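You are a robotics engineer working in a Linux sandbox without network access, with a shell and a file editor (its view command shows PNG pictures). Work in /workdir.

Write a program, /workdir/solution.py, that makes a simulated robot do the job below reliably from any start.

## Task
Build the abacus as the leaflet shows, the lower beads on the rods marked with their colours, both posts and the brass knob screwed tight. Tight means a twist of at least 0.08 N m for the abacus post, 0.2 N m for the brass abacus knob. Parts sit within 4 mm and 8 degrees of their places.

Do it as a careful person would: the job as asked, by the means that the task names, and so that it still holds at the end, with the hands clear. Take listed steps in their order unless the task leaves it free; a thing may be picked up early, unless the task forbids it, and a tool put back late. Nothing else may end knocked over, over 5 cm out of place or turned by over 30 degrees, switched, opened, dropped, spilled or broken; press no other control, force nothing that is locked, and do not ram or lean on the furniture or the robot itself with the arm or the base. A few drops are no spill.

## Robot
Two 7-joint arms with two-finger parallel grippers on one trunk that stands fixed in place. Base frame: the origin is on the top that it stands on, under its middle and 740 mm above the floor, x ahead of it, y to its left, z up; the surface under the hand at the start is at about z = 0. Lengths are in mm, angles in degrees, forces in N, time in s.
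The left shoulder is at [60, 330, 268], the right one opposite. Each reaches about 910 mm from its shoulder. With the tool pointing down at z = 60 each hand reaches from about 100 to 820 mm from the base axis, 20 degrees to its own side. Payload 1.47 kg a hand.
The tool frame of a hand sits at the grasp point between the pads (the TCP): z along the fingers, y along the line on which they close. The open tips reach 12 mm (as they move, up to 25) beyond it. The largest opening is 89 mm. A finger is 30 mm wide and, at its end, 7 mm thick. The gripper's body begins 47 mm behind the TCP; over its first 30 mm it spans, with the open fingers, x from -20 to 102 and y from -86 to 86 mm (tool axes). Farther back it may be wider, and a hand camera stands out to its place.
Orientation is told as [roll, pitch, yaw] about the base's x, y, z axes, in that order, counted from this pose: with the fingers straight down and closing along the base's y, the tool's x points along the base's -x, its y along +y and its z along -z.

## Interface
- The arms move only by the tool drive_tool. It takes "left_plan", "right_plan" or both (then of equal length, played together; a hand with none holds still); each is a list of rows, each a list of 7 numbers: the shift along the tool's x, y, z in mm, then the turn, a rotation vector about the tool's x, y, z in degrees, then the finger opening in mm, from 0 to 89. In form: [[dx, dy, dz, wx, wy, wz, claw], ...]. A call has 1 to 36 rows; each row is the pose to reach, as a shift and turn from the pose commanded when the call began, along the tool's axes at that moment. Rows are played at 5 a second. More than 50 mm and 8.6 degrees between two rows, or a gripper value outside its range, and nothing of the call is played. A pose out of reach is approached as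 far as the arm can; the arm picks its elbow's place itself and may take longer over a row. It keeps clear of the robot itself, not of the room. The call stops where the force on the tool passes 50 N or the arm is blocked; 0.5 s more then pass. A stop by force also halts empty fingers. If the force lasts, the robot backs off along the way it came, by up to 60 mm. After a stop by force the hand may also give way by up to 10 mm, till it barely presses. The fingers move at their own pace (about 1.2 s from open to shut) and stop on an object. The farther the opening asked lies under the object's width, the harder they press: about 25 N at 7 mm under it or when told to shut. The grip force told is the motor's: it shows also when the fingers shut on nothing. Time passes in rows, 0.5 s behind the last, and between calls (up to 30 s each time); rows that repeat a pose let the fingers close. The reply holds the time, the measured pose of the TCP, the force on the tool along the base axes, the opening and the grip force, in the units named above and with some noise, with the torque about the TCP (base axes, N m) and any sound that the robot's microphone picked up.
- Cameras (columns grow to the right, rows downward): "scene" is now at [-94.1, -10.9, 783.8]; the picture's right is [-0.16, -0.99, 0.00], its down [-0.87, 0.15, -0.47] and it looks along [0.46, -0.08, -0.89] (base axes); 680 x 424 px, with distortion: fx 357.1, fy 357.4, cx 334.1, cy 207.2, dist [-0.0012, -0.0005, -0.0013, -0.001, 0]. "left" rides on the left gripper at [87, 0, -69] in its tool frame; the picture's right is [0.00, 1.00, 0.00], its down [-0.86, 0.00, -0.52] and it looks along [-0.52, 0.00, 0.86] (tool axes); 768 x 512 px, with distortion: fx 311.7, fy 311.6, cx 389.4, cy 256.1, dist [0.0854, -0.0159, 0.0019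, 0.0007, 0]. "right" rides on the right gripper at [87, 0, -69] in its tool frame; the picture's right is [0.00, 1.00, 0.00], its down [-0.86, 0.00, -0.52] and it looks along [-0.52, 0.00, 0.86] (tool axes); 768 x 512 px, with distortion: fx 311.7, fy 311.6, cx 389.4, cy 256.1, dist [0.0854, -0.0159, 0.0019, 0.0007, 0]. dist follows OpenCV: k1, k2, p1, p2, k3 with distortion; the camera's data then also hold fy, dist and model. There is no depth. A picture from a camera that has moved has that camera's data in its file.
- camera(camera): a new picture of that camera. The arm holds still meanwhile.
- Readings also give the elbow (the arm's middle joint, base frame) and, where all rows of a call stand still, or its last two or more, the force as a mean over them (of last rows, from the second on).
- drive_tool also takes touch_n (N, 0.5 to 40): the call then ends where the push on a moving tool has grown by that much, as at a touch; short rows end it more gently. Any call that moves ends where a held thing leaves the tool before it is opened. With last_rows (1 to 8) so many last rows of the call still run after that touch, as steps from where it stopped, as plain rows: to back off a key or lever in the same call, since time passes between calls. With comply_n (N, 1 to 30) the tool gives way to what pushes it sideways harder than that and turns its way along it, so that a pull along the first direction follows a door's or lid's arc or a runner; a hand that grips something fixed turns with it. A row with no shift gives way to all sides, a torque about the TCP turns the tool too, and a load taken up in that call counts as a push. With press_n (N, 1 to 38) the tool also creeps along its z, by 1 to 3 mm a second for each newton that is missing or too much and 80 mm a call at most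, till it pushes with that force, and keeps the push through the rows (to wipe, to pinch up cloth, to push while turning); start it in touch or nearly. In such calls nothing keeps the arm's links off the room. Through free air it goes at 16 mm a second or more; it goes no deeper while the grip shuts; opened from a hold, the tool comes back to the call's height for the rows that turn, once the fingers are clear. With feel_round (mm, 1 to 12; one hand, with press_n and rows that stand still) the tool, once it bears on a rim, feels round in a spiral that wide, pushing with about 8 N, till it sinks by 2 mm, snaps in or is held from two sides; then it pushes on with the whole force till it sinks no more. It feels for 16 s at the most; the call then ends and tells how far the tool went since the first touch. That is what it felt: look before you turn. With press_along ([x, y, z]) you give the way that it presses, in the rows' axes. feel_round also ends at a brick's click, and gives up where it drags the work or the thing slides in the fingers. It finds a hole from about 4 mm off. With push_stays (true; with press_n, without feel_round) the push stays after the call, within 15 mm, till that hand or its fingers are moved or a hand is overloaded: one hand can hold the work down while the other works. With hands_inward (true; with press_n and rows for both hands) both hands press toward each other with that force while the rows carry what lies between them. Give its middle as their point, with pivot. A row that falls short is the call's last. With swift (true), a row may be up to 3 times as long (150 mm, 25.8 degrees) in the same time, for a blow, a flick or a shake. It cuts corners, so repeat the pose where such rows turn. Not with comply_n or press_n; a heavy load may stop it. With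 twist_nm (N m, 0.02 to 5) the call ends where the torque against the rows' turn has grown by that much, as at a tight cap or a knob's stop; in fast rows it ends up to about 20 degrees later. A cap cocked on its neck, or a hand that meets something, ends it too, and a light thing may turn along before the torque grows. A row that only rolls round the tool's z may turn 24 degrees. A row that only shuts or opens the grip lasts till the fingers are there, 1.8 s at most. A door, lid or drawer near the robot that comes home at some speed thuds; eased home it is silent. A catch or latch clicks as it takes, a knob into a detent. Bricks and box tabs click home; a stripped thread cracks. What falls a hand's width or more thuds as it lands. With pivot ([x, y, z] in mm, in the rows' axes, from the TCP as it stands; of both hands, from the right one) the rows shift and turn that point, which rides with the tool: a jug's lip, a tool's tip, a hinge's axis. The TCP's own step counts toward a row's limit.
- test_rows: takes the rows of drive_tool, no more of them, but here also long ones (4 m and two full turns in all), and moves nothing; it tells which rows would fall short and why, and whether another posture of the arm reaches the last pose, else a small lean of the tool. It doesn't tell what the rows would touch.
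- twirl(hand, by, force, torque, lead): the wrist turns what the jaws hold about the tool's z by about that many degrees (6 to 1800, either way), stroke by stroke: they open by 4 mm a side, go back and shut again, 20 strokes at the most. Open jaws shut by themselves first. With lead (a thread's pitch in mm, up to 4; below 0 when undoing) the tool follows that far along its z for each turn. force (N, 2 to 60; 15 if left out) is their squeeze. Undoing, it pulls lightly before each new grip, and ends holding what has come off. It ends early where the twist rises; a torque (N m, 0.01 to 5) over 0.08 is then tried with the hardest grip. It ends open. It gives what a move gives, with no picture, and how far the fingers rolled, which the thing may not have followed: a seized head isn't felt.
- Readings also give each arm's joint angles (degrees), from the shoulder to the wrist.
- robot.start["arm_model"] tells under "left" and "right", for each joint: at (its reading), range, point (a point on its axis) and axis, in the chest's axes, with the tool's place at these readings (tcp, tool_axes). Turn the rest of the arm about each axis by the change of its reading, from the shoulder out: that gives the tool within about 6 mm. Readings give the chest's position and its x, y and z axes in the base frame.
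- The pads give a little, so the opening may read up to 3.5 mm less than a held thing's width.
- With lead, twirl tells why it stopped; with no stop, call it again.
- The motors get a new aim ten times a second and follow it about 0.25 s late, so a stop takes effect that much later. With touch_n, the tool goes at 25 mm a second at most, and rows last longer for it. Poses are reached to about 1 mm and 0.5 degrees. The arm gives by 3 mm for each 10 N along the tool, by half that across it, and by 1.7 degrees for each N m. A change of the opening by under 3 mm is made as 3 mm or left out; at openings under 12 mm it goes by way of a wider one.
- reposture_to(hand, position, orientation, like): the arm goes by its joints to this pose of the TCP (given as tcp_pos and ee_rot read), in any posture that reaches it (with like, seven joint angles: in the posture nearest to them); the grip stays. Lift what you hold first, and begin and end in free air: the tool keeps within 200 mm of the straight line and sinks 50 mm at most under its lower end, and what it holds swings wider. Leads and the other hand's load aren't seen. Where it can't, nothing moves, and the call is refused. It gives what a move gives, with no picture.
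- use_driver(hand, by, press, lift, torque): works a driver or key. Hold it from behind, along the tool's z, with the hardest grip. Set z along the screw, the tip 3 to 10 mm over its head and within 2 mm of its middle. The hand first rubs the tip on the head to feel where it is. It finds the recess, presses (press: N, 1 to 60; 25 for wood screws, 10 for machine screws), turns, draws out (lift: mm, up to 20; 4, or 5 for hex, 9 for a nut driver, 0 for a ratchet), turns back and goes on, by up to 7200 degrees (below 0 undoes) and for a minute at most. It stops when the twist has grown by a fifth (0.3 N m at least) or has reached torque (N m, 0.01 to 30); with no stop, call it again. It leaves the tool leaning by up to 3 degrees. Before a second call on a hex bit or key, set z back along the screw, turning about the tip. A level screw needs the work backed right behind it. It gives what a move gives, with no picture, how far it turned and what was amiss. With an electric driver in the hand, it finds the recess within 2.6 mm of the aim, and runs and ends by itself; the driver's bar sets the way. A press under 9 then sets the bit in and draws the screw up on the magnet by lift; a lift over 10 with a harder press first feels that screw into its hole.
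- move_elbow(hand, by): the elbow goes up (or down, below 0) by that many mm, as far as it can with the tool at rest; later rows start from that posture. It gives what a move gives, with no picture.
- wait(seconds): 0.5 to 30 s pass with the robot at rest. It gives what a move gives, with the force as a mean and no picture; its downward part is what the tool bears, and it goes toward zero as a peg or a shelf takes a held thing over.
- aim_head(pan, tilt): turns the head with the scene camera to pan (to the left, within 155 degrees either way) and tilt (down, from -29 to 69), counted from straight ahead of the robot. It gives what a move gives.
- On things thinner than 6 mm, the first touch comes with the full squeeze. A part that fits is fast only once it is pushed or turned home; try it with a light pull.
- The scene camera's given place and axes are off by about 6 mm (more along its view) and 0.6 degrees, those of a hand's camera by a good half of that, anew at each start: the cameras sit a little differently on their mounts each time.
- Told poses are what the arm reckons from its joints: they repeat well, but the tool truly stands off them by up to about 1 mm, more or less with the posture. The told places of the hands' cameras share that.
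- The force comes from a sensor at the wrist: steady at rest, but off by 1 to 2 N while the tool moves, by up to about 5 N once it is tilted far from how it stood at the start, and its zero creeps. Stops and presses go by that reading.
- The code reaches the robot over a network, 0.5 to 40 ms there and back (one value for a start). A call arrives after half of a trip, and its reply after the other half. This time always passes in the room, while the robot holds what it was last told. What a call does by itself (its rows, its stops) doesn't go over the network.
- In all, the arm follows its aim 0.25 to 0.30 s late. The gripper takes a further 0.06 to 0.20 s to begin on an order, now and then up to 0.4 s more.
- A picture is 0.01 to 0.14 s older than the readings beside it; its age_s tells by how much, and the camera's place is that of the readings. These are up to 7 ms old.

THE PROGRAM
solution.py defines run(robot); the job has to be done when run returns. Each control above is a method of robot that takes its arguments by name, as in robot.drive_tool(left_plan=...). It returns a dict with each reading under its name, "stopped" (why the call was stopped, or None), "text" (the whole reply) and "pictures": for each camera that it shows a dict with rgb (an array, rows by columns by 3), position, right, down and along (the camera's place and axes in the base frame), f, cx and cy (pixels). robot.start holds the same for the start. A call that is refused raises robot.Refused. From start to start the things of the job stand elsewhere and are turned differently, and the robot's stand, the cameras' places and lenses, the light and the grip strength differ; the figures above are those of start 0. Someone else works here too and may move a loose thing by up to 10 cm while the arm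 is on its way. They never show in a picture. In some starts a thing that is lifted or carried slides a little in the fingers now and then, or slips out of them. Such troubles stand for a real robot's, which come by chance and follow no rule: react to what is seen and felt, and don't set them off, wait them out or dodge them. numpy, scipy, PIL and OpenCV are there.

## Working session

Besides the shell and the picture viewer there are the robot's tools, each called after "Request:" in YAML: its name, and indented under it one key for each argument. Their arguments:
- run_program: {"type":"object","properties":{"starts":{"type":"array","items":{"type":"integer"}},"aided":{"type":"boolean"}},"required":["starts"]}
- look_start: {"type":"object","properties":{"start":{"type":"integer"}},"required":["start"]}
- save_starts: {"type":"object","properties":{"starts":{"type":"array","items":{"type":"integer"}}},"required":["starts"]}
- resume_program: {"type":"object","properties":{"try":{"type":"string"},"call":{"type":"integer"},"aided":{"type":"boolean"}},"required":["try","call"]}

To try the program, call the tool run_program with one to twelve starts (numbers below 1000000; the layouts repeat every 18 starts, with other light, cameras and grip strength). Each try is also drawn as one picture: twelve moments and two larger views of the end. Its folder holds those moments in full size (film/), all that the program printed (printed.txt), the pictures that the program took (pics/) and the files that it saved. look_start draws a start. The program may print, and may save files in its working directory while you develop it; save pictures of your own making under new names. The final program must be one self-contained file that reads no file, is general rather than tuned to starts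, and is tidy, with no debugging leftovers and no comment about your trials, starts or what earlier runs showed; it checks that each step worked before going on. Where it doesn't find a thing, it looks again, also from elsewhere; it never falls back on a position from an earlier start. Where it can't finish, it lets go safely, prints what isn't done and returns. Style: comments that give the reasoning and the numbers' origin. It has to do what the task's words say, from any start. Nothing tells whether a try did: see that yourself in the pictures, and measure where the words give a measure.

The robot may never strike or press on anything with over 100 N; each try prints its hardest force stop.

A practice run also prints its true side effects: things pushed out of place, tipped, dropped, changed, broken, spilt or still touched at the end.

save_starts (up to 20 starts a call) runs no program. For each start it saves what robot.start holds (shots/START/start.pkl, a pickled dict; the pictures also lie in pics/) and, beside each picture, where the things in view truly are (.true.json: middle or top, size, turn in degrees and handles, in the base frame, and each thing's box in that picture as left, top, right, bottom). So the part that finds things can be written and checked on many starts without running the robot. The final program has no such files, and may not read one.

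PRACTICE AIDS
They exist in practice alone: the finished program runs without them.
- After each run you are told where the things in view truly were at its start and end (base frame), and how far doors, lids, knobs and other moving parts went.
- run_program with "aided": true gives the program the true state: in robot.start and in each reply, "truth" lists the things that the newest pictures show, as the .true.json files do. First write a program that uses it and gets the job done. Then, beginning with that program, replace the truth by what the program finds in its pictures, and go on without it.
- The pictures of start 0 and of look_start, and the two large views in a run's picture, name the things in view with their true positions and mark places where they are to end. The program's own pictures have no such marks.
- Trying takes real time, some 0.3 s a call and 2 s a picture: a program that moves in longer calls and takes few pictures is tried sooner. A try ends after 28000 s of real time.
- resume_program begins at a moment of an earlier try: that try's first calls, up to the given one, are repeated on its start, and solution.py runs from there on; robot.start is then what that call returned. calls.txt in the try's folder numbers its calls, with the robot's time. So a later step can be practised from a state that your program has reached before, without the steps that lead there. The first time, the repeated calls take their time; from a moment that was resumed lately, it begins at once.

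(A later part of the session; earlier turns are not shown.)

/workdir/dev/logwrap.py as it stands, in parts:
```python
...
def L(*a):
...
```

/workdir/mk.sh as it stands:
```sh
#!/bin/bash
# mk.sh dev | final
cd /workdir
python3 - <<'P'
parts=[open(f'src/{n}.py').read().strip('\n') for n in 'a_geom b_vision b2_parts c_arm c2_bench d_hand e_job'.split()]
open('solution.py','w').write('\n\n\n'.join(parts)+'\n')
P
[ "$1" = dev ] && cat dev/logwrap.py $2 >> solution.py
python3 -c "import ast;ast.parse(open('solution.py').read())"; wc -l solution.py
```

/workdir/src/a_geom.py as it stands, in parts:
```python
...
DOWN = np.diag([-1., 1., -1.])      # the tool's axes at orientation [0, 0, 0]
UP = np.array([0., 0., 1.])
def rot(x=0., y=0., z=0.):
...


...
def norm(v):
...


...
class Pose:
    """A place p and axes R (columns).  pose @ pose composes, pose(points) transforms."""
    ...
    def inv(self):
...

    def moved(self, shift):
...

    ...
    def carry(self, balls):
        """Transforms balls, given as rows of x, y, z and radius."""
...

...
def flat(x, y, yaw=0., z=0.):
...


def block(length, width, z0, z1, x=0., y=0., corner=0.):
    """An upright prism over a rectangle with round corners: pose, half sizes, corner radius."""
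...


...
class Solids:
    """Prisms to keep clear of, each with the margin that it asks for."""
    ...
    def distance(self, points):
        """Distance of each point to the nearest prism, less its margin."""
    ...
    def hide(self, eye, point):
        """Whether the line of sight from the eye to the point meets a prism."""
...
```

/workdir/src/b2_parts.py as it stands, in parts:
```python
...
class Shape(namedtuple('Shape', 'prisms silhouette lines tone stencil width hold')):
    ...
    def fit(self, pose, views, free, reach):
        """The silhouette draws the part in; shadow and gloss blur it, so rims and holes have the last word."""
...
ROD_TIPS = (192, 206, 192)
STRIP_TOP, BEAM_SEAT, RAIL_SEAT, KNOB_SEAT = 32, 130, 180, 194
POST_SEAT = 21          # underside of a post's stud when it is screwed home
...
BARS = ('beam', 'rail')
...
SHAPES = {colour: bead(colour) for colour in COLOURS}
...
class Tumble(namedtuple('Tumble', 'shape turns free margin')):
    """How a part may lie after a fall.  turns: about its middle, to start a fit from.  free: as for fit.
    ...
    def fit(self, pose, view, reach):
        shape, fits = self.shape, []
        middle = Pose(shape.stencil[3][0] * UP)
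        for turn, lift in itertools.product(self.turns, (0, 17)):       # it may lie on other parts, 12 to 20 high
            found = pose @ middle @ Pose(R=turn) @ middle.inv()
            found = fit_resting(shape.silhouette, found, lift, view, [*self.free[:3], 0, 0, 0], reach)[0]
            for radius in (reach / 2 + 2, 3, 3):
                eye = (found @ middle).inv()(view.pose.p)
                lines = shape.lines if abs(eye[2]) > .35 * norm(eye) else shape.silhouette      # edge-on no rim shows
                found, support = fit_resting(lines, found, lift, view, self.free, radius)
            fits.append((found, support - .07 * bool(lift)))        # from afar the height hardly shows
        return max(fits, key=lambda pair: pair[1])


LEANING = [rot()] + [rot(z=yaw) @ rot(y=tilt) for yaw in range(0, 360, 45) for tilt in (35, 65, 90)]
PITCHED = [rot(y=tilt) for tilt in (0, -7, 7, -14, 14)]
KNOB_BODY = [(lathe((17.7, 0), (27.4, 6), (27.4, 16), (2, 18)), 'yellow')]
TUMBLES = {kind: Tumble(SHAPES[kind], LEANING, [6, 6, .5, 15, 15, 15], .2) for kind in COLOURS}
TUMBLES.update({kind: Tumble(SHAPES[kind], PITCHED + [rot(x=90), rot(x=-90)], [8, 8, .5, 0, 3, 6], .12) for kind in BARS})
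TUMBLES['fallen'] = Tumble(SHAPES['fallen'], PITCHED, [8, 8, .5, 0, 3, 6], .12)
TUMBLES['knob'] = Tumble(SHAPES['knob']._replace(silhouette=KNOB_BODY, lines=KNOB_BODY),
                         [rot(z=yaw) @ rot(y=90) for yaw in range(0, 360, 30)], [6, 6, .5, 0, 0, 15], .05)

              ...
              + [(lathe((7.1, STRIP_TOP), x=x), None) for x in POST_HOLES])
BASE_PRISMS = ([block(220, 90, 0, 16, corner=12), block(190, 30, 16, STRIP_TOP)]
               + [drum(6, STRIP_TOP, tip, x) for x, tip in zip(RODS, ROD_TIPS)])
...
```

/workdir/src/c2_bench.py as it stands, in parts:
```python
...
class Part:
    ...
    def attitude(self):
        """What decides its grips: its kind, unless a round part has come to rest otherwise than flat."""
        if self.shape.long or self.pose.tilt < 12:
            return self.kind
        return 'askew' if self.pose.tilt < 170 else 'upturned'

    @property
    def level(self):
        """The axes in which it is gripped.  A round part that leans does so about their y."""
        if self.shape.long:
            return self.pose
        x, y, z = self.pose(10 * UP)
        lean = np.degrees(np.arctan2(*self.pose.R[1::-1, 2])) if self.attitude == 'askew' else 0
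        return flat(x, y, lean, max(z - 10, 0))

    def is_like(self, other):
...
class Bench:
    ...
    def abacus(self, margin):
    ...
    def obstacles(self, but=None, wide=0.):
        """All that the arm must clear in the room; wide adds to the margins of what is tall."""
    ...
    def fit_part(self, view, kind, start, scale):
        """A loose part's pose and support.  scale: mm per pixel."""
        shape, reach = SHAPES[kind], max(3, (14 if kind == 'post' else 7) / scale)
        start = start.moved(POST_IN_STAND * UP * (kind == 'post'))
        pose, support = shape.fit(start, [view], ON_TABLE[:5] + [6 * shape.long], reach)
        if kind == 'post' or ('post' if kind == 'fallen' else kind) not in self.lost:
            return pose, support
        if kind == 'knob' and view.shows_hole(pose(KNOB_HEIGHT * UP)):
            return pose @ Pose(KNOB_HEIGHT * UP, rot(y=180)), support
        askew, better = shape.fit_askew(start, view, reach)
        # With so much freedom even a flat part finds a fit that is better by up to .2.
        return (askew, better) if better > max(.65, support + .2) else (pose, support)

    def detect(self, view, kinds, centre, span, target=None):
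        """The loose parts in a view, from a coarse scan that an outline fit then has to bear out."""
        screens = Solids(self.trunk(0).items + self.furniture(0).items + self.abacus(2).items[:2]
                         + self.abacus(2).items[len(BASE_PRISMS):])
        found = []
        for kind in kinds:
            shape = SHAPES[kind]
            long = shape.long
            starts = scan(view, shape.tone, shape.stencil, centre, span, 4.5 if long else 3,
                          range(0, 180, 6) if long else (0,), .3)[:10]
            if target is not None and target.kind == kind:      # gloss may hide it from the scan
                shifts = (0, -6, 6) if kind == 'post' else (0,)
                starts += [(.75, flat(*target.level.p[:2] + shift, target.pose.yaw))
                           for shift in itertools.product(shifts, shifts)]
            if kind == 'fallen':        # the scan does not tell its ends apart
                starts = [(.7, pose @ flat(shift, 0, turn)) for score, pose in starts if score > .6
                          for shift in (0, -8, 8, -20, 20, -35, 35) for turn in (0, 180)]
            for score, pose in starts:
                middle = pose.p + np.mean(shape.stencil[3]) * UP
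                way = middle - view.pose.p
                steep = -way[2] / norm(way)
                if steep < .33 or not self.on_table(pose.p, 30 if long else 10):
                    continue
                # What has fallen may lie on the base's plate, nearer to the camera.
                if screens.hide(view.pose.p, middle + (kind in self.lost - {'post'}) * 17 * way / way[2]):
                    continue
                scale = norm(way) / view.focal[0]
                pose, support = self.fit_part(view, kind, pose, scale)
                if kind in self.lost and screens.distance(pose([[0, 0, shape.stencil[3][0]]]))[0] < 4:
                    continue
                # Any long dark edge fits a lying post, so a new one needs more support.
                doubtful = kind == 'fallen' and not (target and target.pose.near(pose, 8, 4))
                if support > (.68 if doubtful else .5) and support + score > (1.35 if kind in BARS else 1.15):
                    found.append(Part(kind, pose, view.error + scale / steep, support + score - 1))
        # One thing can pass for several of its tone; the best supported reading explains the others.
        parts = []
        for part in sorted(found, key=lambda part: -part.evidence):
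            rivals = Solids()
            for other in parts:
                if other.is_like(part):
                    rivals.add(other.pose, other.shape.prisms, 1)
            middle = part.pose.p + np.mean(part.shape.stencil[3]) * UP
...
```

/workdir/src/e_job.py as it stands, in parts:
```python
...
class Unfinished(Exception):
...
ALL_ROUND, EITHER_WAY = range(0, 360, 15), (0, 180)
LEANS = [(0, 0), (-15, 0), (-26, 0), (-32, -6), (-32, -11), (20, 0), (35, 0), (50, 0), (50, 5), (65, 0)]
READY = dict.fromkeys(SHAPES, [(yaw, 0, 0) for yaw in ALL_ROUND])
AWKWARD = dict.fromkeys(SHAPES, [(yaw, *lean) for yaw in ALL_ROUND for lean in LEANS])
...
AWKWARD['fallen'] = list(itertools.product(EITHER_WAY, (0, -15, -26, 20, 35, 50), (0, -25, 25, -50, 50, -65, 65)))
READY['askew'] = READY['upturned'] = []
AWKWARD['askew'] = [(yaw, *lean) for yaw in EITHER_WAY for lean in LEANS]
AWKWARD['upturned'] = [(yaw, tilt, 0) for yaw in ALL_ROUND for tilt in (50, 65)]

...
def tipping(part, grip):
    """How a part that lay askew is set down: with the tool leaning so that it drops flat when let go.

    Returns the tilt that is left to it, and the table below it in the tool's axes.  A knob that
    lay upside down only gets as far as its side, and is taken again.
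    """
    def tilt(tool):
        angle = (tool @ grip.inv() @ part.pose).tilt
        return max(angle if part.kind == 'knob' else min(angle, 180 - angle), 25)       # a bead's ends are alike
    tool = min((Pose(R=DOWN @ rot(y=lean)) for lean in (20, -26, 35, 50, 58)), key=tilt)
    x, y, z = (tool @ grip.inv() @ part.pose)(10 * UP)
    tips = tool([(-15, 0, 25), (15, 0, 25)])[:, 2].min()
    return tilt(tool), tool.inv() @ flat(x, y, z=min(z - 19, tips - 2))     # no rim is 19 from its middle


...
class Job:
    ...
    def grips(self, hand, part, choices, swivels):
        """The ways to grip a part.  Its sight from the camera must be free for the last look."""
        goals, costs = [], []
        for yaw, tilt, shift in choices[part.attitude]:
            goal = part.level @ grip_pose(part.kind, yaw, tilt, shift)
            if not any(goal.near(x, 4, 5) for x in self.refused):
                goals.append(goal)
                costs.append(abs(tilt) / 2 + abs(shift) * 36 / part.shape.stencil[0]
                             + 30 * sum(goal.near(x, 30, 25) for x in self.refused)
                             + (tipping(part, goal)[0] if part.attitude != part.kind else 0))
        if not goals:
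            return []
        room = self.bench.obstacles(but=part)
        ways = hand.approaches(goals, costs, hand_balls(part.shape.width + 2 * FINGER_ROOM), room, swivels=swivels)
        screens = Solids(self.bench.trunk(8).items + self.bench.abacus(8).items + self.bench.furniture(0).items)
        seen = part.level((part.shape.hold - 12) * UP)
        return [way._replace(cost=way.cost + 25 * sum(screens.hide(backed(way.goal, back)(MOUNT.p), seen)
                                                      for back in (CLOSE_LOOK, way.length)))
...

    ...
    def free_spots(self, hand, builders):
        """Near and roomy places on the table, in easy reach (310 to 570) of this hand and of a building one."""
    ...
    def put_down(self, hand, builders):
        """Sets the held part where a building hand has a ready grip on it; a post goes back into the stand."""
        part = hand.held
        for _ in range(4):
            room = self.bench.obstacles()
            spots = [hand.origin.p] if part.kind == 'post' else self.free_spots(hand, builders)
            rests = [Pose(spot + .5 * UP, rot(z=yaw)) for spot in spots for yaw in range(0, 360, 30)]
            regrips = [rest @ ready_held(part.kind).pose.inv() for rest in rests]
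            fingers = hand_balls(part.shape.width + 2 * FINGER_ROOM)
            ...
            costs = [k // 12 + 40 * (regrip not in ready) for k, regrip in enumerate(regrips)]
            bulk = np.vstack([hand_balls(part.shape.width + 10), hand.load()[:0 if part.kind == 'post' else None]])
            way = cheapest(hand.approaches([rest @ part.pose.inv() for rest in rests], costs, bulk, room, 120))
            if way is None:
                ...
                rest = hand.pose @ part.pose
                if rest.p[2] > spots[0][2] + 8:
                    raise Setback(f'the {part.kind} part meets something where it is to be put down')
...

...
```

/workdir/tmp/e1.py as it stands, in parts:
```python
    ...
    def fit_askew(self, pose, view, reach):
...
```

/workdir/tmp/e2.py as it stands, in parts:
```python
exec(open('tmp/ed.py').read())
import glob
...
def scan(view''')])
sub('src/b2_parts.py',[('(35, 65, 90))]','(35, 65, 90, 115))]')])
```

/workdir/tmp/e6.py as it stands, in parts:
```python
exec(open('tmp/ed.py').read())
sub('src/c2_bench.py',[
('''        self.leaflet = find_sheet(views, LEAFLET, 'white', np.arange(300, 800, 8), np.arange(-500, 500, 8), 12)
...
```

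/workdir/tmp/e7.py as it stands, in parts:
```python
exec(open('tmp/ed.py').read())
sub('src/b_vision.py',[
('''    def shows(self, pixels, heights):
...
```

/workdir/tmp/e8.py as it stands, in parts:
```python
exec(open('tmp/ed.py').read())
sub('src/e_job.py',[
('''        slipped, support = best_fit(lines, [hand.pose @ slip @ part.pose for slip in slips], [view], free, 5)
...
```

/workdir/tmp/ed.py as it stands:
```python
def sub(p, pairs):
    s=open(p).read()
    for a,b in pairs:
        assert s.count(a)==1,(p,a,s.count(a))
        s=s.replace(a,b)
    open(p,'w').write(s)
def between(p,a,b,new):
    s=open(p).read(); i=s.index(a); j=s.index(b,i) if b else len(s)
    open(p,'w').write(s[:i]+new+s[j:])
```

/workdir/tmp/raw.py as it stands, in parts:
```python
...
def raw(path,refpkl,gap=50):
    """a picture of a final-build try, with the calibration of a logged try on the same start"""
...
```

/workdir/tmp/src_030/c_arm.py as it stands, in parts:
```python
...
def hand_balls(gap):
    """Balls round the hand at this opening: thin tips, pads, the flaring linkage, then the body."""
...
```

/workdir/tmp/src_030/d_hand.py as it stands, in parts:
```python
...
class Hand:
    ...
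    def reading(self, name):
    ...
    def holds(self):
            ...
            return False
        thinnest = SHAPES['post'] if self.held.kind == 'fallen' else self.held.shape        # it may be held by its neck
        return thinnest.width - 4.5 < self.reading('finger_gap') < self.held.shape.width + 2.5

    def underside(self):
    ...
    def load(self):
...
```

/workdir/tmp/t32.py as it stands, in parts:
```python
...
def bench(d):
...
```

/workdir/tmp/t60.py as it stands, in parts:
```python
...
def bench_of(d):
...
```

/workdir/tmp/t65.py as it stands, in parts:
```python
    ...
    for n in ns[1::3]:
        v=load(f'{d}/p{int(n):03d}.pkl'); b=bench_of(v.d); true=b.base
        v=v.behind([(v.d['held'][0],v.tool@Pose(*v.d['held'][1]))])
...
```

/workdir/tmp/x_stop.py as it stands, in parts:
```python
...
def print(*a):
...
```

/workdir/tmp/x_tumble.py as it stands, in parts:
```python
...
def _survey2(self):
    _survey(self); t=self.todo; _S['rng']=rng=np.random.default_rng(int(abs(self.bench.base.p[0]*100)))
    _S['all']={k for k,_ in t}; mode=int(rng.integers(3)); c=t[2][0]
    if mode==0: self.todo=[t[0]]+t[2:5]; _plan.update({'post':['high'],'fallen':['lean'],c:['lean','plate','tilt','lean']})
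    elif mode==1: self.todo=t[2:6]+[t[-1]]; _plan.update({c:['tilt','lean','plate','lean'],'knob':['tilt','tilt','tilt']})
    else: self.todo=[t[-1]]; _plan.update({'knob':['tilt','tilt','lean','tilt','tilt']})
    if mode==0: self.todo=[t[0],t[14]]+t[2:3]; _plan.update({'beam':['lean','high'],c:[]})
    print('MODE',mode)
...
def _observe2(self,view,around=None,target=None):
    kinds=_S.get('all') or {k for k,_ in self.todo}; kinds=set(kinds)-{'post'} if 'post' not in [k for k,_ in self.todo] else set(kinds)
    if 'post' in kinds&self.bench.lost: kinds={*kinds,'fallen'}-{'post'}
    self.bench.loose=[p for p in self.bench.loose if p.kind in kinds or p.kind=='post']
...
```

```bash
cd /workdir; cat > tmp/e80.py <<'E'
exec(open('tmp/ed.py').read())
sub('src/b2_parts.py',[
("""TUMBLES.update({kind: Tumble(SHAPES[kind], PITCHED + [rot(x=90), rot(x=-90)], [8, 8, .5, 0, 3, 6], .12) for kind in BARS})
TUMBLES['fallen'] = Tumble(SHAPES['fallen'], PITCHED, [8, 8, .5, 0, 3, 6], .12)
""","""TUMBLES.update({kind: Tumble(SHAPES[kind], turns, [8, 8, .5, 0, 3, 6], .12)
                for kind, turns in (('fallen', PITCHED), ('beam', PITCHED + ON_EDGE), ('rail', PITCHED + ON_EDGE))})
"""),
("KNOB_BODY = [","ON_EDGE = [rot(x=90), rot(x=-90)]\nKNOB_BODY = ["),
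("[6, 6, .5, 0, 0, 15], .05)","[6, 6, .5, 0, 0, 15], .13)"),
("STRIP_TOP, BEAM_SEAT, RAIL_SEAT, KNOB_SEAT = 32, 130, 180, 194","PLATE_TOP, STRIP_TOP, BEAM_SEAT, RAIL_SEAT, KNOB_SEAT = 16, 32, 130, 180, 194"),
("[block(220, 90, 0, 16, corner=12), block(190, 30, 16, STRIP_TOP)]","[block(220, 90, 0, PLATE_TOP, corner=12), block(190, 30, PLATE_TOP, STRIP_TOP)]"),
])
sub('src/b_vision.py',[("key=lambda pair: pair[1])\n\n\n\ndef fit_resting","key=lambda pair: pair[1])\n\n\ndef fit_resting")])
sub('src/c2_bench.py',[
('''        """What decides its grips: its kind, unless a round part has come to rest otherwise than flat."""
        if self.shape.long or self.pose.tilt < 12:
            return self.kind
        return 'askew' if self.pose.tilt < 170 else 'upturned'
''','''        """What decides its grips: its kind, unless it has come to rest otherwise than flat."""
        if self.shape.long:
            return self.kind if self.pose.tilt < 45 else 'on edge'
        return self.kind if self.pose.tilt < 12 else 'askew' if self.pose.tilt < 170 else 'upturned'
'''),
('''        if self.shape.long:
            return self.pose
        x, y, z = self.pose(10 * UP)
        lean = np.degrees(np.arctan2(*self.pose.R[1::-1, 2])) if self.attitude == 'askew' else 0
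        return flat(x, y, lean, max(z - 10, 0))
''','''        if self.shape.long and self.attitude == self.kind:
            return self.pose
        x, y, z = self.pose(10 * UP)
        yaws = {'askew': np.degrees(np.arctan2(*self.pose.R[1::-1, 2])), 'on edge': self.pose.yaw}
        return flat(x, y, yaws.get(self.attitude, 0), max(z - 10, 0))
'''),
('''        askew, better = shape.fit_askew(start, view, reach)
        # With so much freedom even a flat part finds a fit that is better by up to .2.
        return (askew, better) if better > max(.65, support + .2) else (pose, support)
''','''        askew, better = TUMBLES[kind].fit(start, view, reach)
        return (askew, better) if better > max(.65, support + TUMBLES[kind].margin) else (pose, support)
'''),
('''        found = []
        for kind in kinds:
            shape = SHAPES[kind]
''','''        plate = Solids(self.abacus(12).items[:1])       # no part's middle comes so near to it on the table
        found = []
        for kind in kinds:
            shape, fell = SHAPES[kind], kind in self.lost - {'post'}
'''),
('''                # What has fallen may lie on the base's plate, nearer to the camera.
                if screens.hide(view.pose.p, middle + (kind in self.lost - {'post'}) * 17 * way / way[2]):
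                    continue
                scale = norm(way) / view.focal[0]
                pose, support = self.fit_part(view, kind, pose, scale)
                if kind in self.lost and screens.distance(pose([[0, 0, shape.stencil[3][0]]]))[0] < 4:
                    continue
''','''                # What has fallen may lie on the base's plate, nearer to the camera.
                rise = (fell and plate.distance(middle[None])[0] < 0) * PLATE_TOP * way / way[2]
                if screens.hide(view.pose.p, middle + rise):
                    continue
                scale = norm(way) / view.focal[0]
                pose, support = self.fit_part(view, kind, pose.moved(rise), scale)
                if fell and screens.distance(pose([[0, 0, shape.stencil[3][0]]]))[0] < 4:
                    continue
'''),
])
sub('src/d_hand.py',[
('''        thinnest = SHAPES['post'] if self.held.kind == 'fallen' else self.held.shape        # it may be held by its neck
        return thinnest.width - 4.5 < self.reading('finger_gap') < self.held.shape.width + 2.5
''','''        tumbled = self.held.kind == 'fallen' or self.origin.tilt > 45       # it may be held where it is thinner
        thinnest = SHAPES['post'] if tumbled else self.held.shape
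        return thinnest.width - 4.5 < self.reading('finger_gap') < self.held.shape.width + 2.5
''')])
sub('src/e_job.py',[
('''READY['askew'] = READY['upturned'] = []
AWKWARD['askew'] = [(yaw, *lean) for yaw in EITHER_WAY for lean in LEANS]
''','''READY['askew'] = READY['upturned'] = READY['on edge'] = []
AWKWARD['askew'] = [(yaw + off, *lean) for yaw in EITHER_WAY for off in range(-45, 46, 15) for lean in LEANS]
AWKWARD['on edge'] = [(yaw, 0, shift) for yaw in EITHER_WAY for shift in (0, -40, 40)]
'''),
('''    tool = min((Pose(R=DOWN @ rot(y=lean)) for lean in (20, -26, 35, 50, 58)), key=tilt)
    x, y, z = (tool @ grip.inv() @ part.pose)(10 * UP)
    tips = tool([(-15, 0, 25), (15, 0, 25)])[:, 2].min()
    return tilt(tool), tool.inv() @ flat(x, y, z=min(z - 19, tips - 2))     # no rim is 19 from its middle
''','''    leans = [rot(x=40)] if part.shape.long else [rot(y=lean) for lean in (20, -26, 35, 50, 58)]
    tool = min((Pose(R=DOWN @ lean) for lean in leans), key=tilt)
    x, y, z = (tool @ grip.inv() @ part.pose)(10 * UP)
    return tilt(tool), tool.inv() @ flat(x, y, z=z - 19)        # no rim is 19 from its middle
'''),
('''                             + (tipping(part, goal)[0] if part.attitude != part.kind else 0))
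''','''                             + 90 * abs(goal.R[:, 1] @ part.pose.R[:, 2])       # closing would twist it
                             + (tipping(part, goal)[0] if part.attitude != part.kind else 0))
'''),
('''        part = hand.held
        for _ in range(4):
            room = self.bench.obstacles()
            spots = [hand.origin.p] if part.kind == 'post' else self.free_spots(hand, builders)
            rests = [Pose(spot + .5 * UP, rot(z=yaw)) for spot in spots for yaw in range(0, 360, 30)]
''','''        part, opened = hand.held, hand_balls(hand.held.shape.width + 10)
        bulk = np.vstack([opened, hand.load()[:0 if part.kind == 'post' else None]])
        # Where the fingers reach below the part, it has to drop by that much.
        drop = .5 - min((part.pose.inv().carry(opened) @ [0, 0, 1, -1.2]).min(), 0)
        for _ in range(4):
            room = self.bench.obstacles()
            spots = [hand.origin.p] if part.kind == 'post' else self.free_spots(hand, builders)
            rests = [Pose(spot + drop * UP, rot(z=yaw)) for spot in spots for yaw in range(0, 360, 30)]
'''),
('''            bulk = np.vstack([hand_balls(part.shape.width + 10), hand.load()[:0 if part.kind == 'post' else None]])
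''',''),
("rest.p[2] > spots[0][2] + 8:","rest.p[2] > spots[0][2] + drop + 8:"),
])
E
python3 tmp/e80.py; ./mk.sh dev; awk 'length>120' src/*.py; cat tmp/t75.py; cat tmp/t60.py; cat tmp/dv.py; cat tmp/raw.py
```

```text
1896 solution.py
exec(open('tmp/raw.py').read())
import re
def det(v,kind,c,b=None):
    b=b or bench_of(v.d); b.lost={kind}; t=time.time()
    return b.detect(v,[kind],np.array(c),(190,190)),time.time()-t
def s(p): return f"{p.attitude} t{p.pose.tilt:.0f} dir{p.level.yaw:.0f} {p.level.p.round(0)} ev{p.evidence:.2f}"
if sys.argv[1]=='a':
  for k,c in((675,[330,-45]),(679,[330,-45]),(775,[297,-42]),(779,[297,-42])):
    v=raw(f'runs/027_start64/pics/{k}_left','runs/028_start64',41.5); b=bench_of(v.d); b.base=None; r,t=det(v,'knob',c,b); print(k,[s(p) for p in r],f'{t:.1f}s')
  for k in(108,109,110,113,136,139,100,106,119,120): r,t=det(load(f'runs/028_start64/p{k}.pkl'),'blue',[427,-313]); print(k,[s(p) for p in r],f'{t:.1f}s')
  fs=sorted(glob.glob('runs/027_start1025/pics/*.png'),key=lambda f:int(f.split('/')[-1].split('_')[0]))[-14:]
  for f in fs:
    v=raw(f[:-4],'runs/028_start1025'); b=bench_of(v.d); b.built=[]; b.lost={'green'}; print(f.split('/')[-1],[s(p) for p in b.detect(v,['green'],*b.extent())])
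else:
  n=bad=0
  for d in sorted(glob.glob('runs/026_*')):
    L=open(d+'/log.txt').read()
    for m in list(re.finditer(r'best_grip: (\w+) \[\s*(\S+)\s+(\S+).*\n(?:(?!.*best_grip).*\n)*?.*PIC (\d+) \w+ pick',L))[3::5]:
        if m[1]=='post': continue
        v=load(f'{d}/p{int(m[4]):03d}.pkl'); b=bench_of(v.d); c=np.array([float(m[2]),float(m[3])]); plain=b.detect(v,[m[1]],c,(190,190))
        r,t=det(v,m[1],c); n+=len(plain)
        odd=[p for p in r if not any(p.pose.near(x.pose,1,1) for x in plain)]
        if odd: print(d[-2:],m[4],m[1],f'{t:.1f}s',[s(p) for p in odd],'plain',[f'{x.pose.p[:2].round(0)} ev{x.evidence:.2f}' for x in plain if not any(p.pose.near(x.pose,1,1) for p in r)],flush=True)
  print(n)
exec(open('tmp/dv.py').read())
def bench_of(d):
    b=Bench([CH[h].shoulder for h in('left','right')])
    b.table=(Pose(*d['table'][0]),d['table'][1])
    for k in('base','leaflet','stand'): setattr(b,k,Pose(*d[k]) if d[k] else None)
    b.built=[(k,Pose(*p)) for k,p in d['built']]
    b.loose=[Part(k,Pose(*p),e,ev) for k,p,e,ev in d['loose']]
    return b
def ps(p): return f"{p.p[0]:.1f},{p.p[1]:.1f},{p.yaw:.1f}"
if __name__=='__main__':
  for a in sys.argv[1:]:
    run,n=a.split(':'); r,k=run.split('/')
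    v=load(f'runs/{r}_start{k}/p{int(n):03d}.pkl'); b=bench_of(v.d)
    fb=b.fit_base
    def spy(view,pose,reach):
        r=fb(view,pose,reach); print('   ',ps(pose),'->',ps(r[0]),f'{r[1]:.2f}'); return r
    b.fit_base=spy
    print(a,v.error,'before',ps(b.base) if b.base else None); print('  ',b.find_base(v),ps(b.base))
import pickle,sys,glob,os,time
for f in ('a_geom','b_vision','b2_parts','c_arm','c2_bench','d_hand','e_job'):
    if os.path.exists(f'/workdir/src/{f}.py'): exec(compile(open(f'/workdir/src/{f}.py').read(),f'/workdir/src/{f}.py','exec'))
np.set_printoptions(suppress=True,precision=2,linewidth=160)
S0=pickle.load(open('/workdir/shots/0/start.pkl','rb'))
CH={h:Chain(S0['arm_model'][h],np.array(S0['chest position'])) for h in('left','right')}
def toolpose(r,h): return Pose(r[h+'_tcp_pos'],Rotation.from_euler('xyz',r[h+'_ee_rot'],degrees=True).as_matrix()@DOWN)
def load(f,table=NEAR_TABLE,mount=None):
    d=pickle.load(open(f,'rb')); r=d['read']
    if 'png' in d['pic']: d['pic']['rgb']=cv2.imdecode(d['pic']['png'],1)
    B=[]; pose=None; err=12.; tool=None
    if 'mount' in d and mount is None and d['mount'] is not None: mount=Pose(*d['mount']); 
    if 'table' in d: table=(Pose(*d['table'][0]),d['table'][1])
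    for h in CH:
        t=toolpose(r,h); own=np.linalg.norm(np.array(d['pic']['position'])-t.p)<130
        hb=hand_balls(r[h+'_finger_gap'])
        if own: hb=hb[:-len(HAND_BALLS)]; pose=t@(mount or MOUNT); err=.5 if mount else 6.; tool=t
        c,rad=CH[h].balls(r[h+'_joint angles'],np.zeros((0,4))); B+= [np.c_[c[0],rad],t.carry(hb)]
    B=np.vstack(B)+[0,0,0,1.5]
    v=View(d['pic'],table,B,pose,d.get('error',err)); v.rgb=d['pic']['rgb'].astype(np.float32); v.tool=tool; v.d=d
    return v
COL={'red':(0,0,255),'green':(0,200,0),'blue':(255,60,0),'yellow':(0,230,255),'white':(255,255,255),'dark':(0,0,0),'table':(110,130,140)}
def classes(v):
    im=sum(v.tones[k][...,None]*np.array(c) for k,c in COL.items()); im=im*(v.free[...,None])+(1-v.free[...,None])*(im*.5+np.array([100,0,100]))
    return im.clip(0,255).astype(np.uint8)
def bgr(v,g=.7): return (255*(v.rgb[:,:,::-1]/255)**g).astype(np.uint8).copy()
def draw(im,v,pieces,pose,col=(255,0,255),s=1,o=(0,0)):
    for vert,t in pieces:
        _,px,n=v.outline(vert,pose)
        for p in px: cv2.circle(im,(int(round((p[0]-o[0]+.5)*s-.5)),int(round((p[1]-o[1]+.5)*s-.5))),0 if s<2 else 1,col,-1)
def sheet(ims,out,cols=2,size=(768,512)):
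    ims=[cv2.resize(i,size) if i.shape[1::-1]!=size else i for i in ims]
    while len(ims)%cols: ims.append(ims[0]*0)
    cv2.imwrite(out,np.vstack([np.hstack(ims[j:j+cols]) for j in range(0,len(ims),cols)]))
LOG=[]
import sys; __name__='x'
exec(open('tmp/t60.py').read())
import json
def raw(path,refpkl,gap=50):
    """a picture of a final-build try, with the calibration of a logged try on the same start"""
    pic=json.load(open(path+'.json')); pic['rgb']=cv2.imread(path+'.png')[:,:,::-1].copy(); side=path.split('_')[-1]
    for f in sorted(glob.glob(refpkl+'/p*.pkl'))[::-1]:
        d=pickle.load(open(f,'rb'))
        if d['cam']==side: break
    ref=load(f); P=lambda p:Pose(p['position'],orthonormal([p[k] for k in('right','down','along')]).T)
    table=(Pose(*d['table'][0]),d['table'][1])
    if side=='scene': v=View(pic,table,np.zeros((1,4))); v.tool=None
    else:
        tool=P(pic)@(ref.tool.inv()@P(d['pic'])).inv()
        v=View(pic,table,tool.carry(hand_balls(gap)[:-len(HAND_BALLS)])+[0,0,0,1.5],tool@Pose(*d['mount']),.5); v.tool=tool
    v.rgb=pic['rgb'].astype(np.float32); v.d=d
    return v
def crop(v,p,items,r=45,s=5):
    c=v.project(np.array([p]))[0].astype(int).clip([r,r],np.array(v.rgb.shape[1::-1])-r); o=c-r
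    im=cv2.resize(bgr(v,.6)[o[1]:o[1]+2*r,o[0]:o[0]+2*r],None,fx=s,fy=s,interpolation=cv2.INTER_CUBIC)
    for pieces,pose in items: draw(im,v,pieces,pose,(255,0,255),s,o)
    return im
```

```bash
cd /workdir; ls -d runs/031*; for k in 3 8 9 11; do echo == $k; grep -n "DEV DROP\|MODE" runs/031_start$k/log.txt runs/031_start$k/printed.txt | head -8; ls runs/031_start$k/*.pkl | wc -l; done; sed -n 1,200p dev/logwrap.py | head -90
```

```text
runs/031_start0
runs/031_start1
runs/031_start10
runs/031_start11
runs/031_start2
runs/031_start3
runs/031_start4
runs/031_start5
runs/031_start6
runs/031_start7
runs/031_start8
runs/031_start9
== 3
runs/031_start3/log.txt:69:   51.8 PRINT MODE 1
runs/031_start3/log.txt:92:   87.5 PRINT Trying again: DEV DROP tilt True
runs/031_start3/log.txt:121:  136.0 PRINT Trying again: DEV DROP lean True
runs/031_start3/log.txt:147:  181.9 PRINT Trying again: DEV DROP plate True
runs/031_start3/log.txt:180:  238.1 PRINT Trying again: DEV DROP lean True
runs/031_start3/printed.txt:1:52 MODE 1
runs/031_start3/printed.txt:2:88 Trying again: DEV DROP tilt True
runs/031_start3/printed.txt:4:136 Trying again: DEV DROP lean True
111
== 8
runs/031_start8/log.txt:64:   52.0 PRINT MODE 1
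runs/031_start8/log.txt:87:   88.7 PRINT Trying again: DEV DROP tilt True
runs/031_start8/log.txt:113:  129.9 PRINT Trying again: DEV DROP lean True
runs/031_start8/log.txt:139:  171.2 PRINT Trying again: DEV DROP plate True
runs/031_start8/log.txt:165:  214.3 PRINT Trying again: DEV DROP lean True
runs/031_start8/printed.txt:1:52 MODE 1
runs/031_start8/printed.txt:2:89 Trying again: DEV DROP tilt True
runs/031_start8/printed.txt:4:130 Trying again: DEV DROP lean True
88
== 9
runs/031_start9/log.txt:71:   51.0 PRINT MODE 1
runs/031_start9/log.txt:97:   91.3 PRINT Trying again: DEV DROP tilt True
runs/031_start9/log.txt:128:  144.7 PRINT Trying again: DEV DROP lean True
runs/031_start9/log.txt:154:  185.4 PRINT Trying again: DEV DROP plate True
runs/031_start9/log.txt:181:  231.4 PRINT Trying again: DEV DROP lean True
runs/031_start9/printed.txt:1:51 MODE 1
runs/031_start9/printed.txt:2:91 Trying again: DEV DROP tilt True
runs/031_start9/printed.txt:4:145 Trying again: DEV DROP lean True
89
== 11
runs/031_start11/log.txt:65:   53.3 PRINT MODE 1
runs/031_start11/log.txt:103:  104.5 PRINT Trying again: DEV DROP tilt True
runs/031_start11/log.txt:132:  155.3 PRINT Trying again: DEV DROP lean True
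runs/031_start11/log.txt:161:  204.5 PRINT Trying again: DEV DROP plate True
runs/031_start11/log.txt:187:  261.3 PRINT Trying again: DEV DROP lean True
runs/031_start11/printed.txt:1:53 MODE 1
runs/031_start11/printed.txt:2:104 Trying again: DEV DROP tilt True
runs/031_start11/printed.txt:4:155 Trying again: DEV DROP lean True
104

# ================= development logging (not part of the final program)
import pickle as _pk, time as _time, traceback as _tb, builtins as _bi, os as _os
np.set_printoptions(suppress=True, precision=1, linewidth=220)
_F = None; _N = [0, 0]; _T0 = _time.time(); _RIG = []
def L(*a):
    global _F
    if _F is None: _F = open('log.txt', 'w')
    _bi.print(f"{_RIG[0].readings['clock']:7.1f}" if _RIG else '', *a, file=_F, flush=True)
def print(*a):
    L('PRINT', *a); _bi.print(round(_RIG[0].readings['clock']) if _RIG else 0, *[str(x)[:110] for x in a])
def _ps(p): return 'None' if p is None else f"{np.round(p.p,1)}{np.round(Rotation.from_matrix(p.R).as_euler('xyz',degrees=True),1)}"
_call = Rig.call
def _call2(self, control, **kw):
    if not _RIG: _RIG.append(self)
    try: s = _call(self, control, **kw)
    except Refusal as e:
        L('REFUSED', control, kw.get('hand'), np.round(kw.get('like', [0])), e); raise
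    r = self.readings
    if control == 'wait': return s
    h = kw.get('hand') or ('left' if 'left_plan' in kw else 'right')
    L(f"  {control[:6]}{'*' if 'touch_n' in kw else ' '} {h[0]} {r[h+'_tcp_pos']} {r[h+'_ee_rot']} g{r[h+'_finger_gap']} F{r[h+'_force']} q{np.round(r[h+'_joint angles']).astype(int).tolist()}",
      {k: r[k] for k in ('heard', 'fingers rolled', 'strokes') if r.get(k)} or '', ('STOP ' + s[:150]) if s else '', f"twist {kw['twist_nm']}" if 'twist_nm' in kw else '',
      ('OFFLIKE ' + str(np.round(kw['like']))) if 'like' in kw and np.abs(np.array(kw['like']) - r[h+'_joint angles']).max() > 20 else '')
    return s
Rig.call = _call2
_pic = Rig.picture
def _pic2(self, hand=None):
    got = {}; cam = self.robot.camera
    class Spy:
        def __getattr__(s, n, r=self.robot):
            if n != 'camera': return getattr(r, n)
            def f(**k): got.update(cam(**k)); return got
            return f
    real = self.robot; self.robot = Spy()
    try: v = _pic(self, hand)
    finally: self.robot = real
    _N[0] += 1; name = hand.side if hand else 'scene'; b = self.bench; pp = lambda p: None if p is None else (p.p, p.R)
    pic = dict(got['pictures'][name]); pic['png'] = cv2.imencode('.png', pic.pop('rgb'))[1]
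    _pk.dump({'pic': pic, 'cam': name, 'read': {k: x for k, x in self.readings.items() if k not in ('pictures', 'truth')}, 'truth': got.get('truth'),
              'mount': pp(hand.mount) if hand else None, 'error': v.error, 'table': (pp(b.table[0]), b.table[1]), 'base': pp(b.base), 'leaflet': pp(b.leaflet), 'stand': pp(b.stand),
              'built': [(k, pp(p)) for k, p in b.built], 'loose': [(x.kind, pp(x.pose), x.error, x.evidence) for x in b.loose],
              'held': (hand.held.kind, pp(hand.held.pose)) if hand and hand.held else None, 'by': _tb.extract_stack()[-2].name}, open(f'p{_N[0]:03d}.pkl', 'wb'))
    L(f'  PIC {_N[0]} {name} {_tb.extract_stack()[-2].name}')
    return v
Rig.picture = _pic2
_fit = fit
def fit(pieces, pose, views, free, reach=6, mount=None):
    r = _fit(pieces, pose, views, free, reach, mount); by = _tb.extract_stack(limit=2)[0].name
    if by == 'fit': by = _tb.extract_stack(limit=3)[0].name
    if by == '<genexpr>' and _tb.extract_stack(limit=3)[0].name == 'is_seated': L(f'    seatfit {r[1]:.2f}')
    if by in ('calibrate', 'sight'): L(f'    fit {by} sup {r[1]:.2f} step {pose.step_to(r[0])}', r[2] if mount else '')
    return r
def _trace(cls, name, show):
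    f = getattr(cls, name)
    def g(self, *a, **k):
        t = _time.process_time()
        r = f(self, *a, **k); L(f'{name}:', show(self, a, r), f'({_time.process_time()-t:.1f}s)'); return r
    setattr(cls, name, g)
_trace(Bench, 'find_room', lambda s, a, r: f'{r} {_ps(s.table[0])} {_ps(s.leaflet)}')
_trace(Bench, 'find_base', lambda s, a, r: f'{r} {_ps(s.base)}')
_trace(Bench, 'fit_base', lambda s, a, r: f'{r[1]:.2f}')
_trace(Bench, 'observe', lambda s, a, r: f'{len(r)} shown of {len(s.loose)}')
_trace(Job, 'survey', lambda s, a, r: [(x.kind, *np.round(x.pose.p[:2]).astype(int).tolist(), round(float(x.evidence), 1)) for x in s.bench.loose])
_trace(Job, 'best_grip', lambda s, a, r: r[0] and f'{r[0].kind} {_ps(r[0].pose)} ev {r[0].evidence:.1f} {r[1].hand.side} cost {r[1].cost:.0f} len {r[1].length} {_ps(Pose(r[1].goal.p, r[1].goal.R @ DOWN))}')
_trace(Job, 'measure', lambda s, a, r: f'{r} held {_ps(Pose(a[0].held.pose.p, a[0].held.pose.R @ DOWN))}')
_trace(Job, 'insert', lambda s, a, r: f'{a[1]} at {_ps(s.bench.base.inv() @ a[0].pose @ a[0].held.upright)}')
_trace(Job, 'mount', lambda s, a, r: f'DONE {a[0]} {a[1].p} real {_time.time()-_T0:.0f}')
_trace(Job, 'is_seated', lambda s, a, r: r)
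_trace(Job, 'clinch', lambda s, a, r: r)
_run = run
def run(robot):
    tr = robot.test_rows
    class Spy:
        def __getattr__(s, n):
            if n != 'test_rows': return getattr(robot, n)
            def f(**k):
                r = tr(**k); L('  test_rows', r['text'][:300]); return r
            return f
    try: _run(Spy())
    except Exception: L(_tb.format_exc()); _bi.print(_tb.format_exc()[-900:])
```

```bash
cd /workdir; python3 tmp/t75.py a 2>&1 | tail -32
```

```text
675 ['upturned t180 dir0 [330. -45.   0.] ev0.68', 'knob t0 dir0 [469.  96.   0.] ev0.44', 'knob t0 dir0 [471.  65.   0.] ev0.35'] 1.5s
679 ['upturned t180 dir0 [329. -46.   0.] ev0.55'] 1.0s
775 ['upturned t180 dir0 [298. -42.   0.] ev0.57', 'askew t90 dir126 [450.  97.   4.] ev0.56', 'askew t90 dir-172 [386.  25.   4.] ev0.16'] 1.3s
779 ['upturned t180 dir0 [296. -43.   0.] ev0.68'] 0.0s
108 [] 0.0s
109 ['blue t0 dir0 [ 434. -332.    0.] ev0.79'] 1.0s
110 ['askew t84 dir-4 [ 428. -313.    8.] ev0.62'] 1.0s
113 ['askew t77 dir175 [ 427. -313.    8.] ev0.42'] 1.0s
136 ['askew t70 dir173 [ 426. -313.    8.] ev0.31'] 1.0s
139 ['askew t86 dir-2 [ 428. -312.    8.] ev0.70'] 1.0s
100 ['askew t63 dir-179 [ 428. -312.    8.] ev0.38'] 1.0s
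106 ['askew t88 dir1 [ 426. -309.    8.] ev0.35'] 0.9s
119 ['askew t68 dir1 [ 428. -313.    8.] ev0.69'] 0.9s
120 ['askew t90 dir177 [ 429. -312.    8.] ev0.55'] 1.0s
1812_right.png ['askew t94 dir1 [154. 211.   8.] ev0.77', 'askew t85 dir-164 [410. 286.   8.] ev0.43']
1817_left.png []
1820_left.png ['green t0 dir0 [142. 216.   0.] ev0.71']
1823_left.png []
1829_right.png []
1832_right.png ['askew t120 dir-137 [149. 213.   8.] ev0.84']
1835_right.png ['green t0 dir0 [146. 216.   0.] ev0.51']
1840_scene.png ['green t0 dir0 [154. 219.   0.] ev0.78', 'askew t45 dir12 [398. 198.   5.] ev0.71', 'green t0 dir0 [449. 209.   0.] ev0.36', 'green t0 dir0 [482. 221.   0.] ev0.23']
1845_left.png ['askew t57 dir-90 [148. 211.   7.] ev0.83']
1849_left.png ['askew t58 dir-90 [149. 211.   7.] ev0.57']
1855_scene.png ['green t0 dir0 [154. 219.   0.] ev0.77', 'askew t54 dir12 [399. 198.   4.] ev0.70', 'green t0 dir0 [449. 209.   0.] ev0.34', 'green t0 dir0 [481. 218.   0.] ev0.28']
1860_right.png ['askew t58 dir-90 [148. 210.   7.] ev0.83']
1867_left.png ['askew t53 dir-95 [150. 213.   4.] ev0.80']
1871_left.png ['askew t58 dir-90 [149. 211.   7.] ev0.59']
```

```bash
cd /workdir; cat > tmp/t81.py <<'E'
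exec(open('tmp/raw.py').read())
import re
def s(p): return f"{p.attitude} t{p.pose.tilt:.0f} {p.level.p.round(0)} ev{p.evidence:.2f}"
for k in map(int,sys.argv[1:]):
    d=f'runs/031_start{k}'; L=open(d+'/log.txt').read(); i=L.index('DEV DROP plate')
    kind=re.findall(r'best_grip: (\w+)',L[:i])[-1]
    pics=re.findall(r'PIC (\d+)',L[i:]); 
    for n in pics[:1]+pics[-22::2]:
        v=load(f'{d}/p{int(n):03d}.pkl'); b=bench_of(v.d); b.lost={kind}
        r=b.detect(v,[kind],b.base.p[:2],(190,190))
        near=[p for p in r if norm(p.pose.p-b.base.p)<150]
        tr=[t for t in (v.d['truth'] or []) if kind in str(t.get('name',''))]
        print(k,n,v.d['cam'],kind,[s(p) for p in near], [t.get('middle') for t in tr if t.get('middle') and t['middle'][2]>20 and t['middle'][2]<35][:2])
E
python3 tmp/t81.py 3 8 9 11
```

```text
3 22 left green ['green t0 [ 308. -228.   16.] ev0.88'] []
3 90 scene green [] []
3 92 left green [] []
3 94 left green ['askew t42 [ 310. -239.    5.] ev0.70'] []
3 96 right green ['green t0 [ 307. -227.   16.] ev0.88'] []
3 98 left green [] []
3 100 left green ['green t0 [ 307. -251.    0.] ev0.26'] []
3 102 right green [] []
3 104 left green ['green t0 [ 308. -227.   16.] ev0.81'] []
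3 106 left green [] []
3 108 right green ['green t0 [ 306. -227.   16.] ev0.46'] []
3 110 scene green [] []
8 22 right green ['green t0 [ 402. -109.   16.] ev0.88', 'green t0 [ 548. -233.    0.] ev0.78'] []
8 67 right green ['green t0 [ 402. -108.   16.] ev0.79'] []
8 69 scene green [] []
8 71 left green [] []
8 73 left green ['green t0 [ 402. -109.   16.] ev0.67'] []
8 75 right green ['green t0 [ 402. -109.   16.] ev0.86'] []
8 77 left green [] []
8 79 left green ['green t0 [ 402. -108.   16.] ev0.66'] []
8 81 right green ['green t0 [ 403. -111.   16.] ev0.58'] []
8 83 left green ['green t0 [ 400. -109.   16.] ev0.89'] []
8 85 left green ['green t0 [ 400. -109.   16.] ev0.82'] []
8 87 right green ['green t0 [ 402. -108.   16.] ev0.81'] []
9 23 left green ['green t0 [551. 346.  16.] ev0.82'] []
9 68 right green [] []
9 70 scene green ['green t0 [551. 351.  16.] ev0.90'] []
9 72 left green ['green t0 [550. 345.  16.] ev0.78'] []
9 74 left green ['green t0 [550. 346.  16.] ev0.78'] []
9 76 right green [] []
9 78 left green ['green t0 [551. 346.  16.] ev0.94'] []
9 80 left green ['green t0 [551. 346.  16.] ev0.95'] []
9 82 right green [] []
9 84 left green ['green t0 [553. 346.  16.] ev0.83'] []
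9 86 left green [] []
9 88 right green [] []
11 25 right green ['green t0 [ 451. -175.   16.] ev0.86', 'green t0 [ 327. -113.    0.] ev0.64'] []
11 83 left green ['green t0 [ 452. -176.   16.] ev0.89'] []
11 85 scene green ['green t0 [ 474. -181.    0.] ev0.80'] []
11 87 scene green ['green t0 [387. -34.  16.] ev0.40'] []
11 89 left green [] []
11 91 left green ['green t0 [379. -33.  16.] ev0.36'] []
11 93 right green ['green t0 [ 450. -176.   16.] ev0.91', 'green t0 [383. -39.  16.] ev0.32'] []
11 95 left green [] []
11 97 left green ['green t0 [ 452. -175.   16.] ev0.77'] []
11 99 right green ['green t0 [ 451. -175.   16.] ev0.77'] []
11 101 left green ['green t0 [ 451. -176.   16.] ev0.84'] []
11 103 left green ['green t0 [ 451. -176.   16.] ev0.81'] []
```

```bash
cd /workdir; cat > tmp/e81.py <<'E'
exec(open('tmp/ed.py').read())
sub('src/c2_bench.py',[
('''                # Any long dark edge fits a lying post, so a new one needs more support.
                doubtful = kind == 'fallen' and not (target and target.pose.near(pose, 8, 4))
                if support > (.68 if doubtful else .5) and support + score > (1.35 if kind in BARS else 1.15):
''','''                # Any long dark edge fits a lying post, and a label half fits a bead, so these need more support.
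                doubtful = kind == 'fallen' and not (target and target.pose.near(pose, 8, 4))
                enough = 1.5 if rise.any() else 1.35 if kind in BARS else 1.15
                if support > (.68 if doubtful else .5) and support + score > enough:
''')])
E
python3 tmp/e81.py; timeout 560 python3 tmp/t75.py b 2>&1 | tail -40
```

```text
50 42 yellow 3.4s ['askew t56 dir-147 [ 289. -116.    6.] ev0.54'] plain []
50 59 blue 1.8s ['blue t1 dir0 [ 306. -199.    0.] ev0.75'] plain []
51 42 yellow 4.4s ['askew t42 dir-100 [ 225. -385.    5.] ev0.31'] plain []
124
```

```bash
cd /workdir; python3 - <<'E'
exec(open('tmp/ed.py').read())
sub('tmp/x_tumble.py',[
("self.todo=[t[0],t[14]]+t[2:3]; _plan.update({'beam':['lean','high'],c:[]})","self.todo=[t[0],t[14]]; _plan.update({'beam':['edge','lean','edge'],c:[]})"),
("    else:\n        lean=","    elif how=='edge': goals=[Pose(s+105*UP,rot(z=yaw)@DOWN@rot(x=r)) for s in self.free_spots(hand,[hand]) for yaw in range(0,360,30) for r in(-78,78)]\n    else:\n        lean="),
("_plan.update({c:['tilt','lean','plate','lean'],'knob':['tilt','tilt','tilt']})","_plan.update({c:['plate','lean','tilt','lean'],'knob':['tilt','tilt']})"),
("_S['all']={k for k,_ in t}","_S['all']={k for k,_ in t}"),
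("    if 'post' in kinds&self.bench.lost","    if self.todo[0][0]=='knob' and 'knob' in self.bench.lost: kinds|={'yellow'}\n    if 'post' in kinds&self.bench.lost"),
])
E
./mk.sh dev tmp/x_tumble.py
```

```text
1954 solution.py
```

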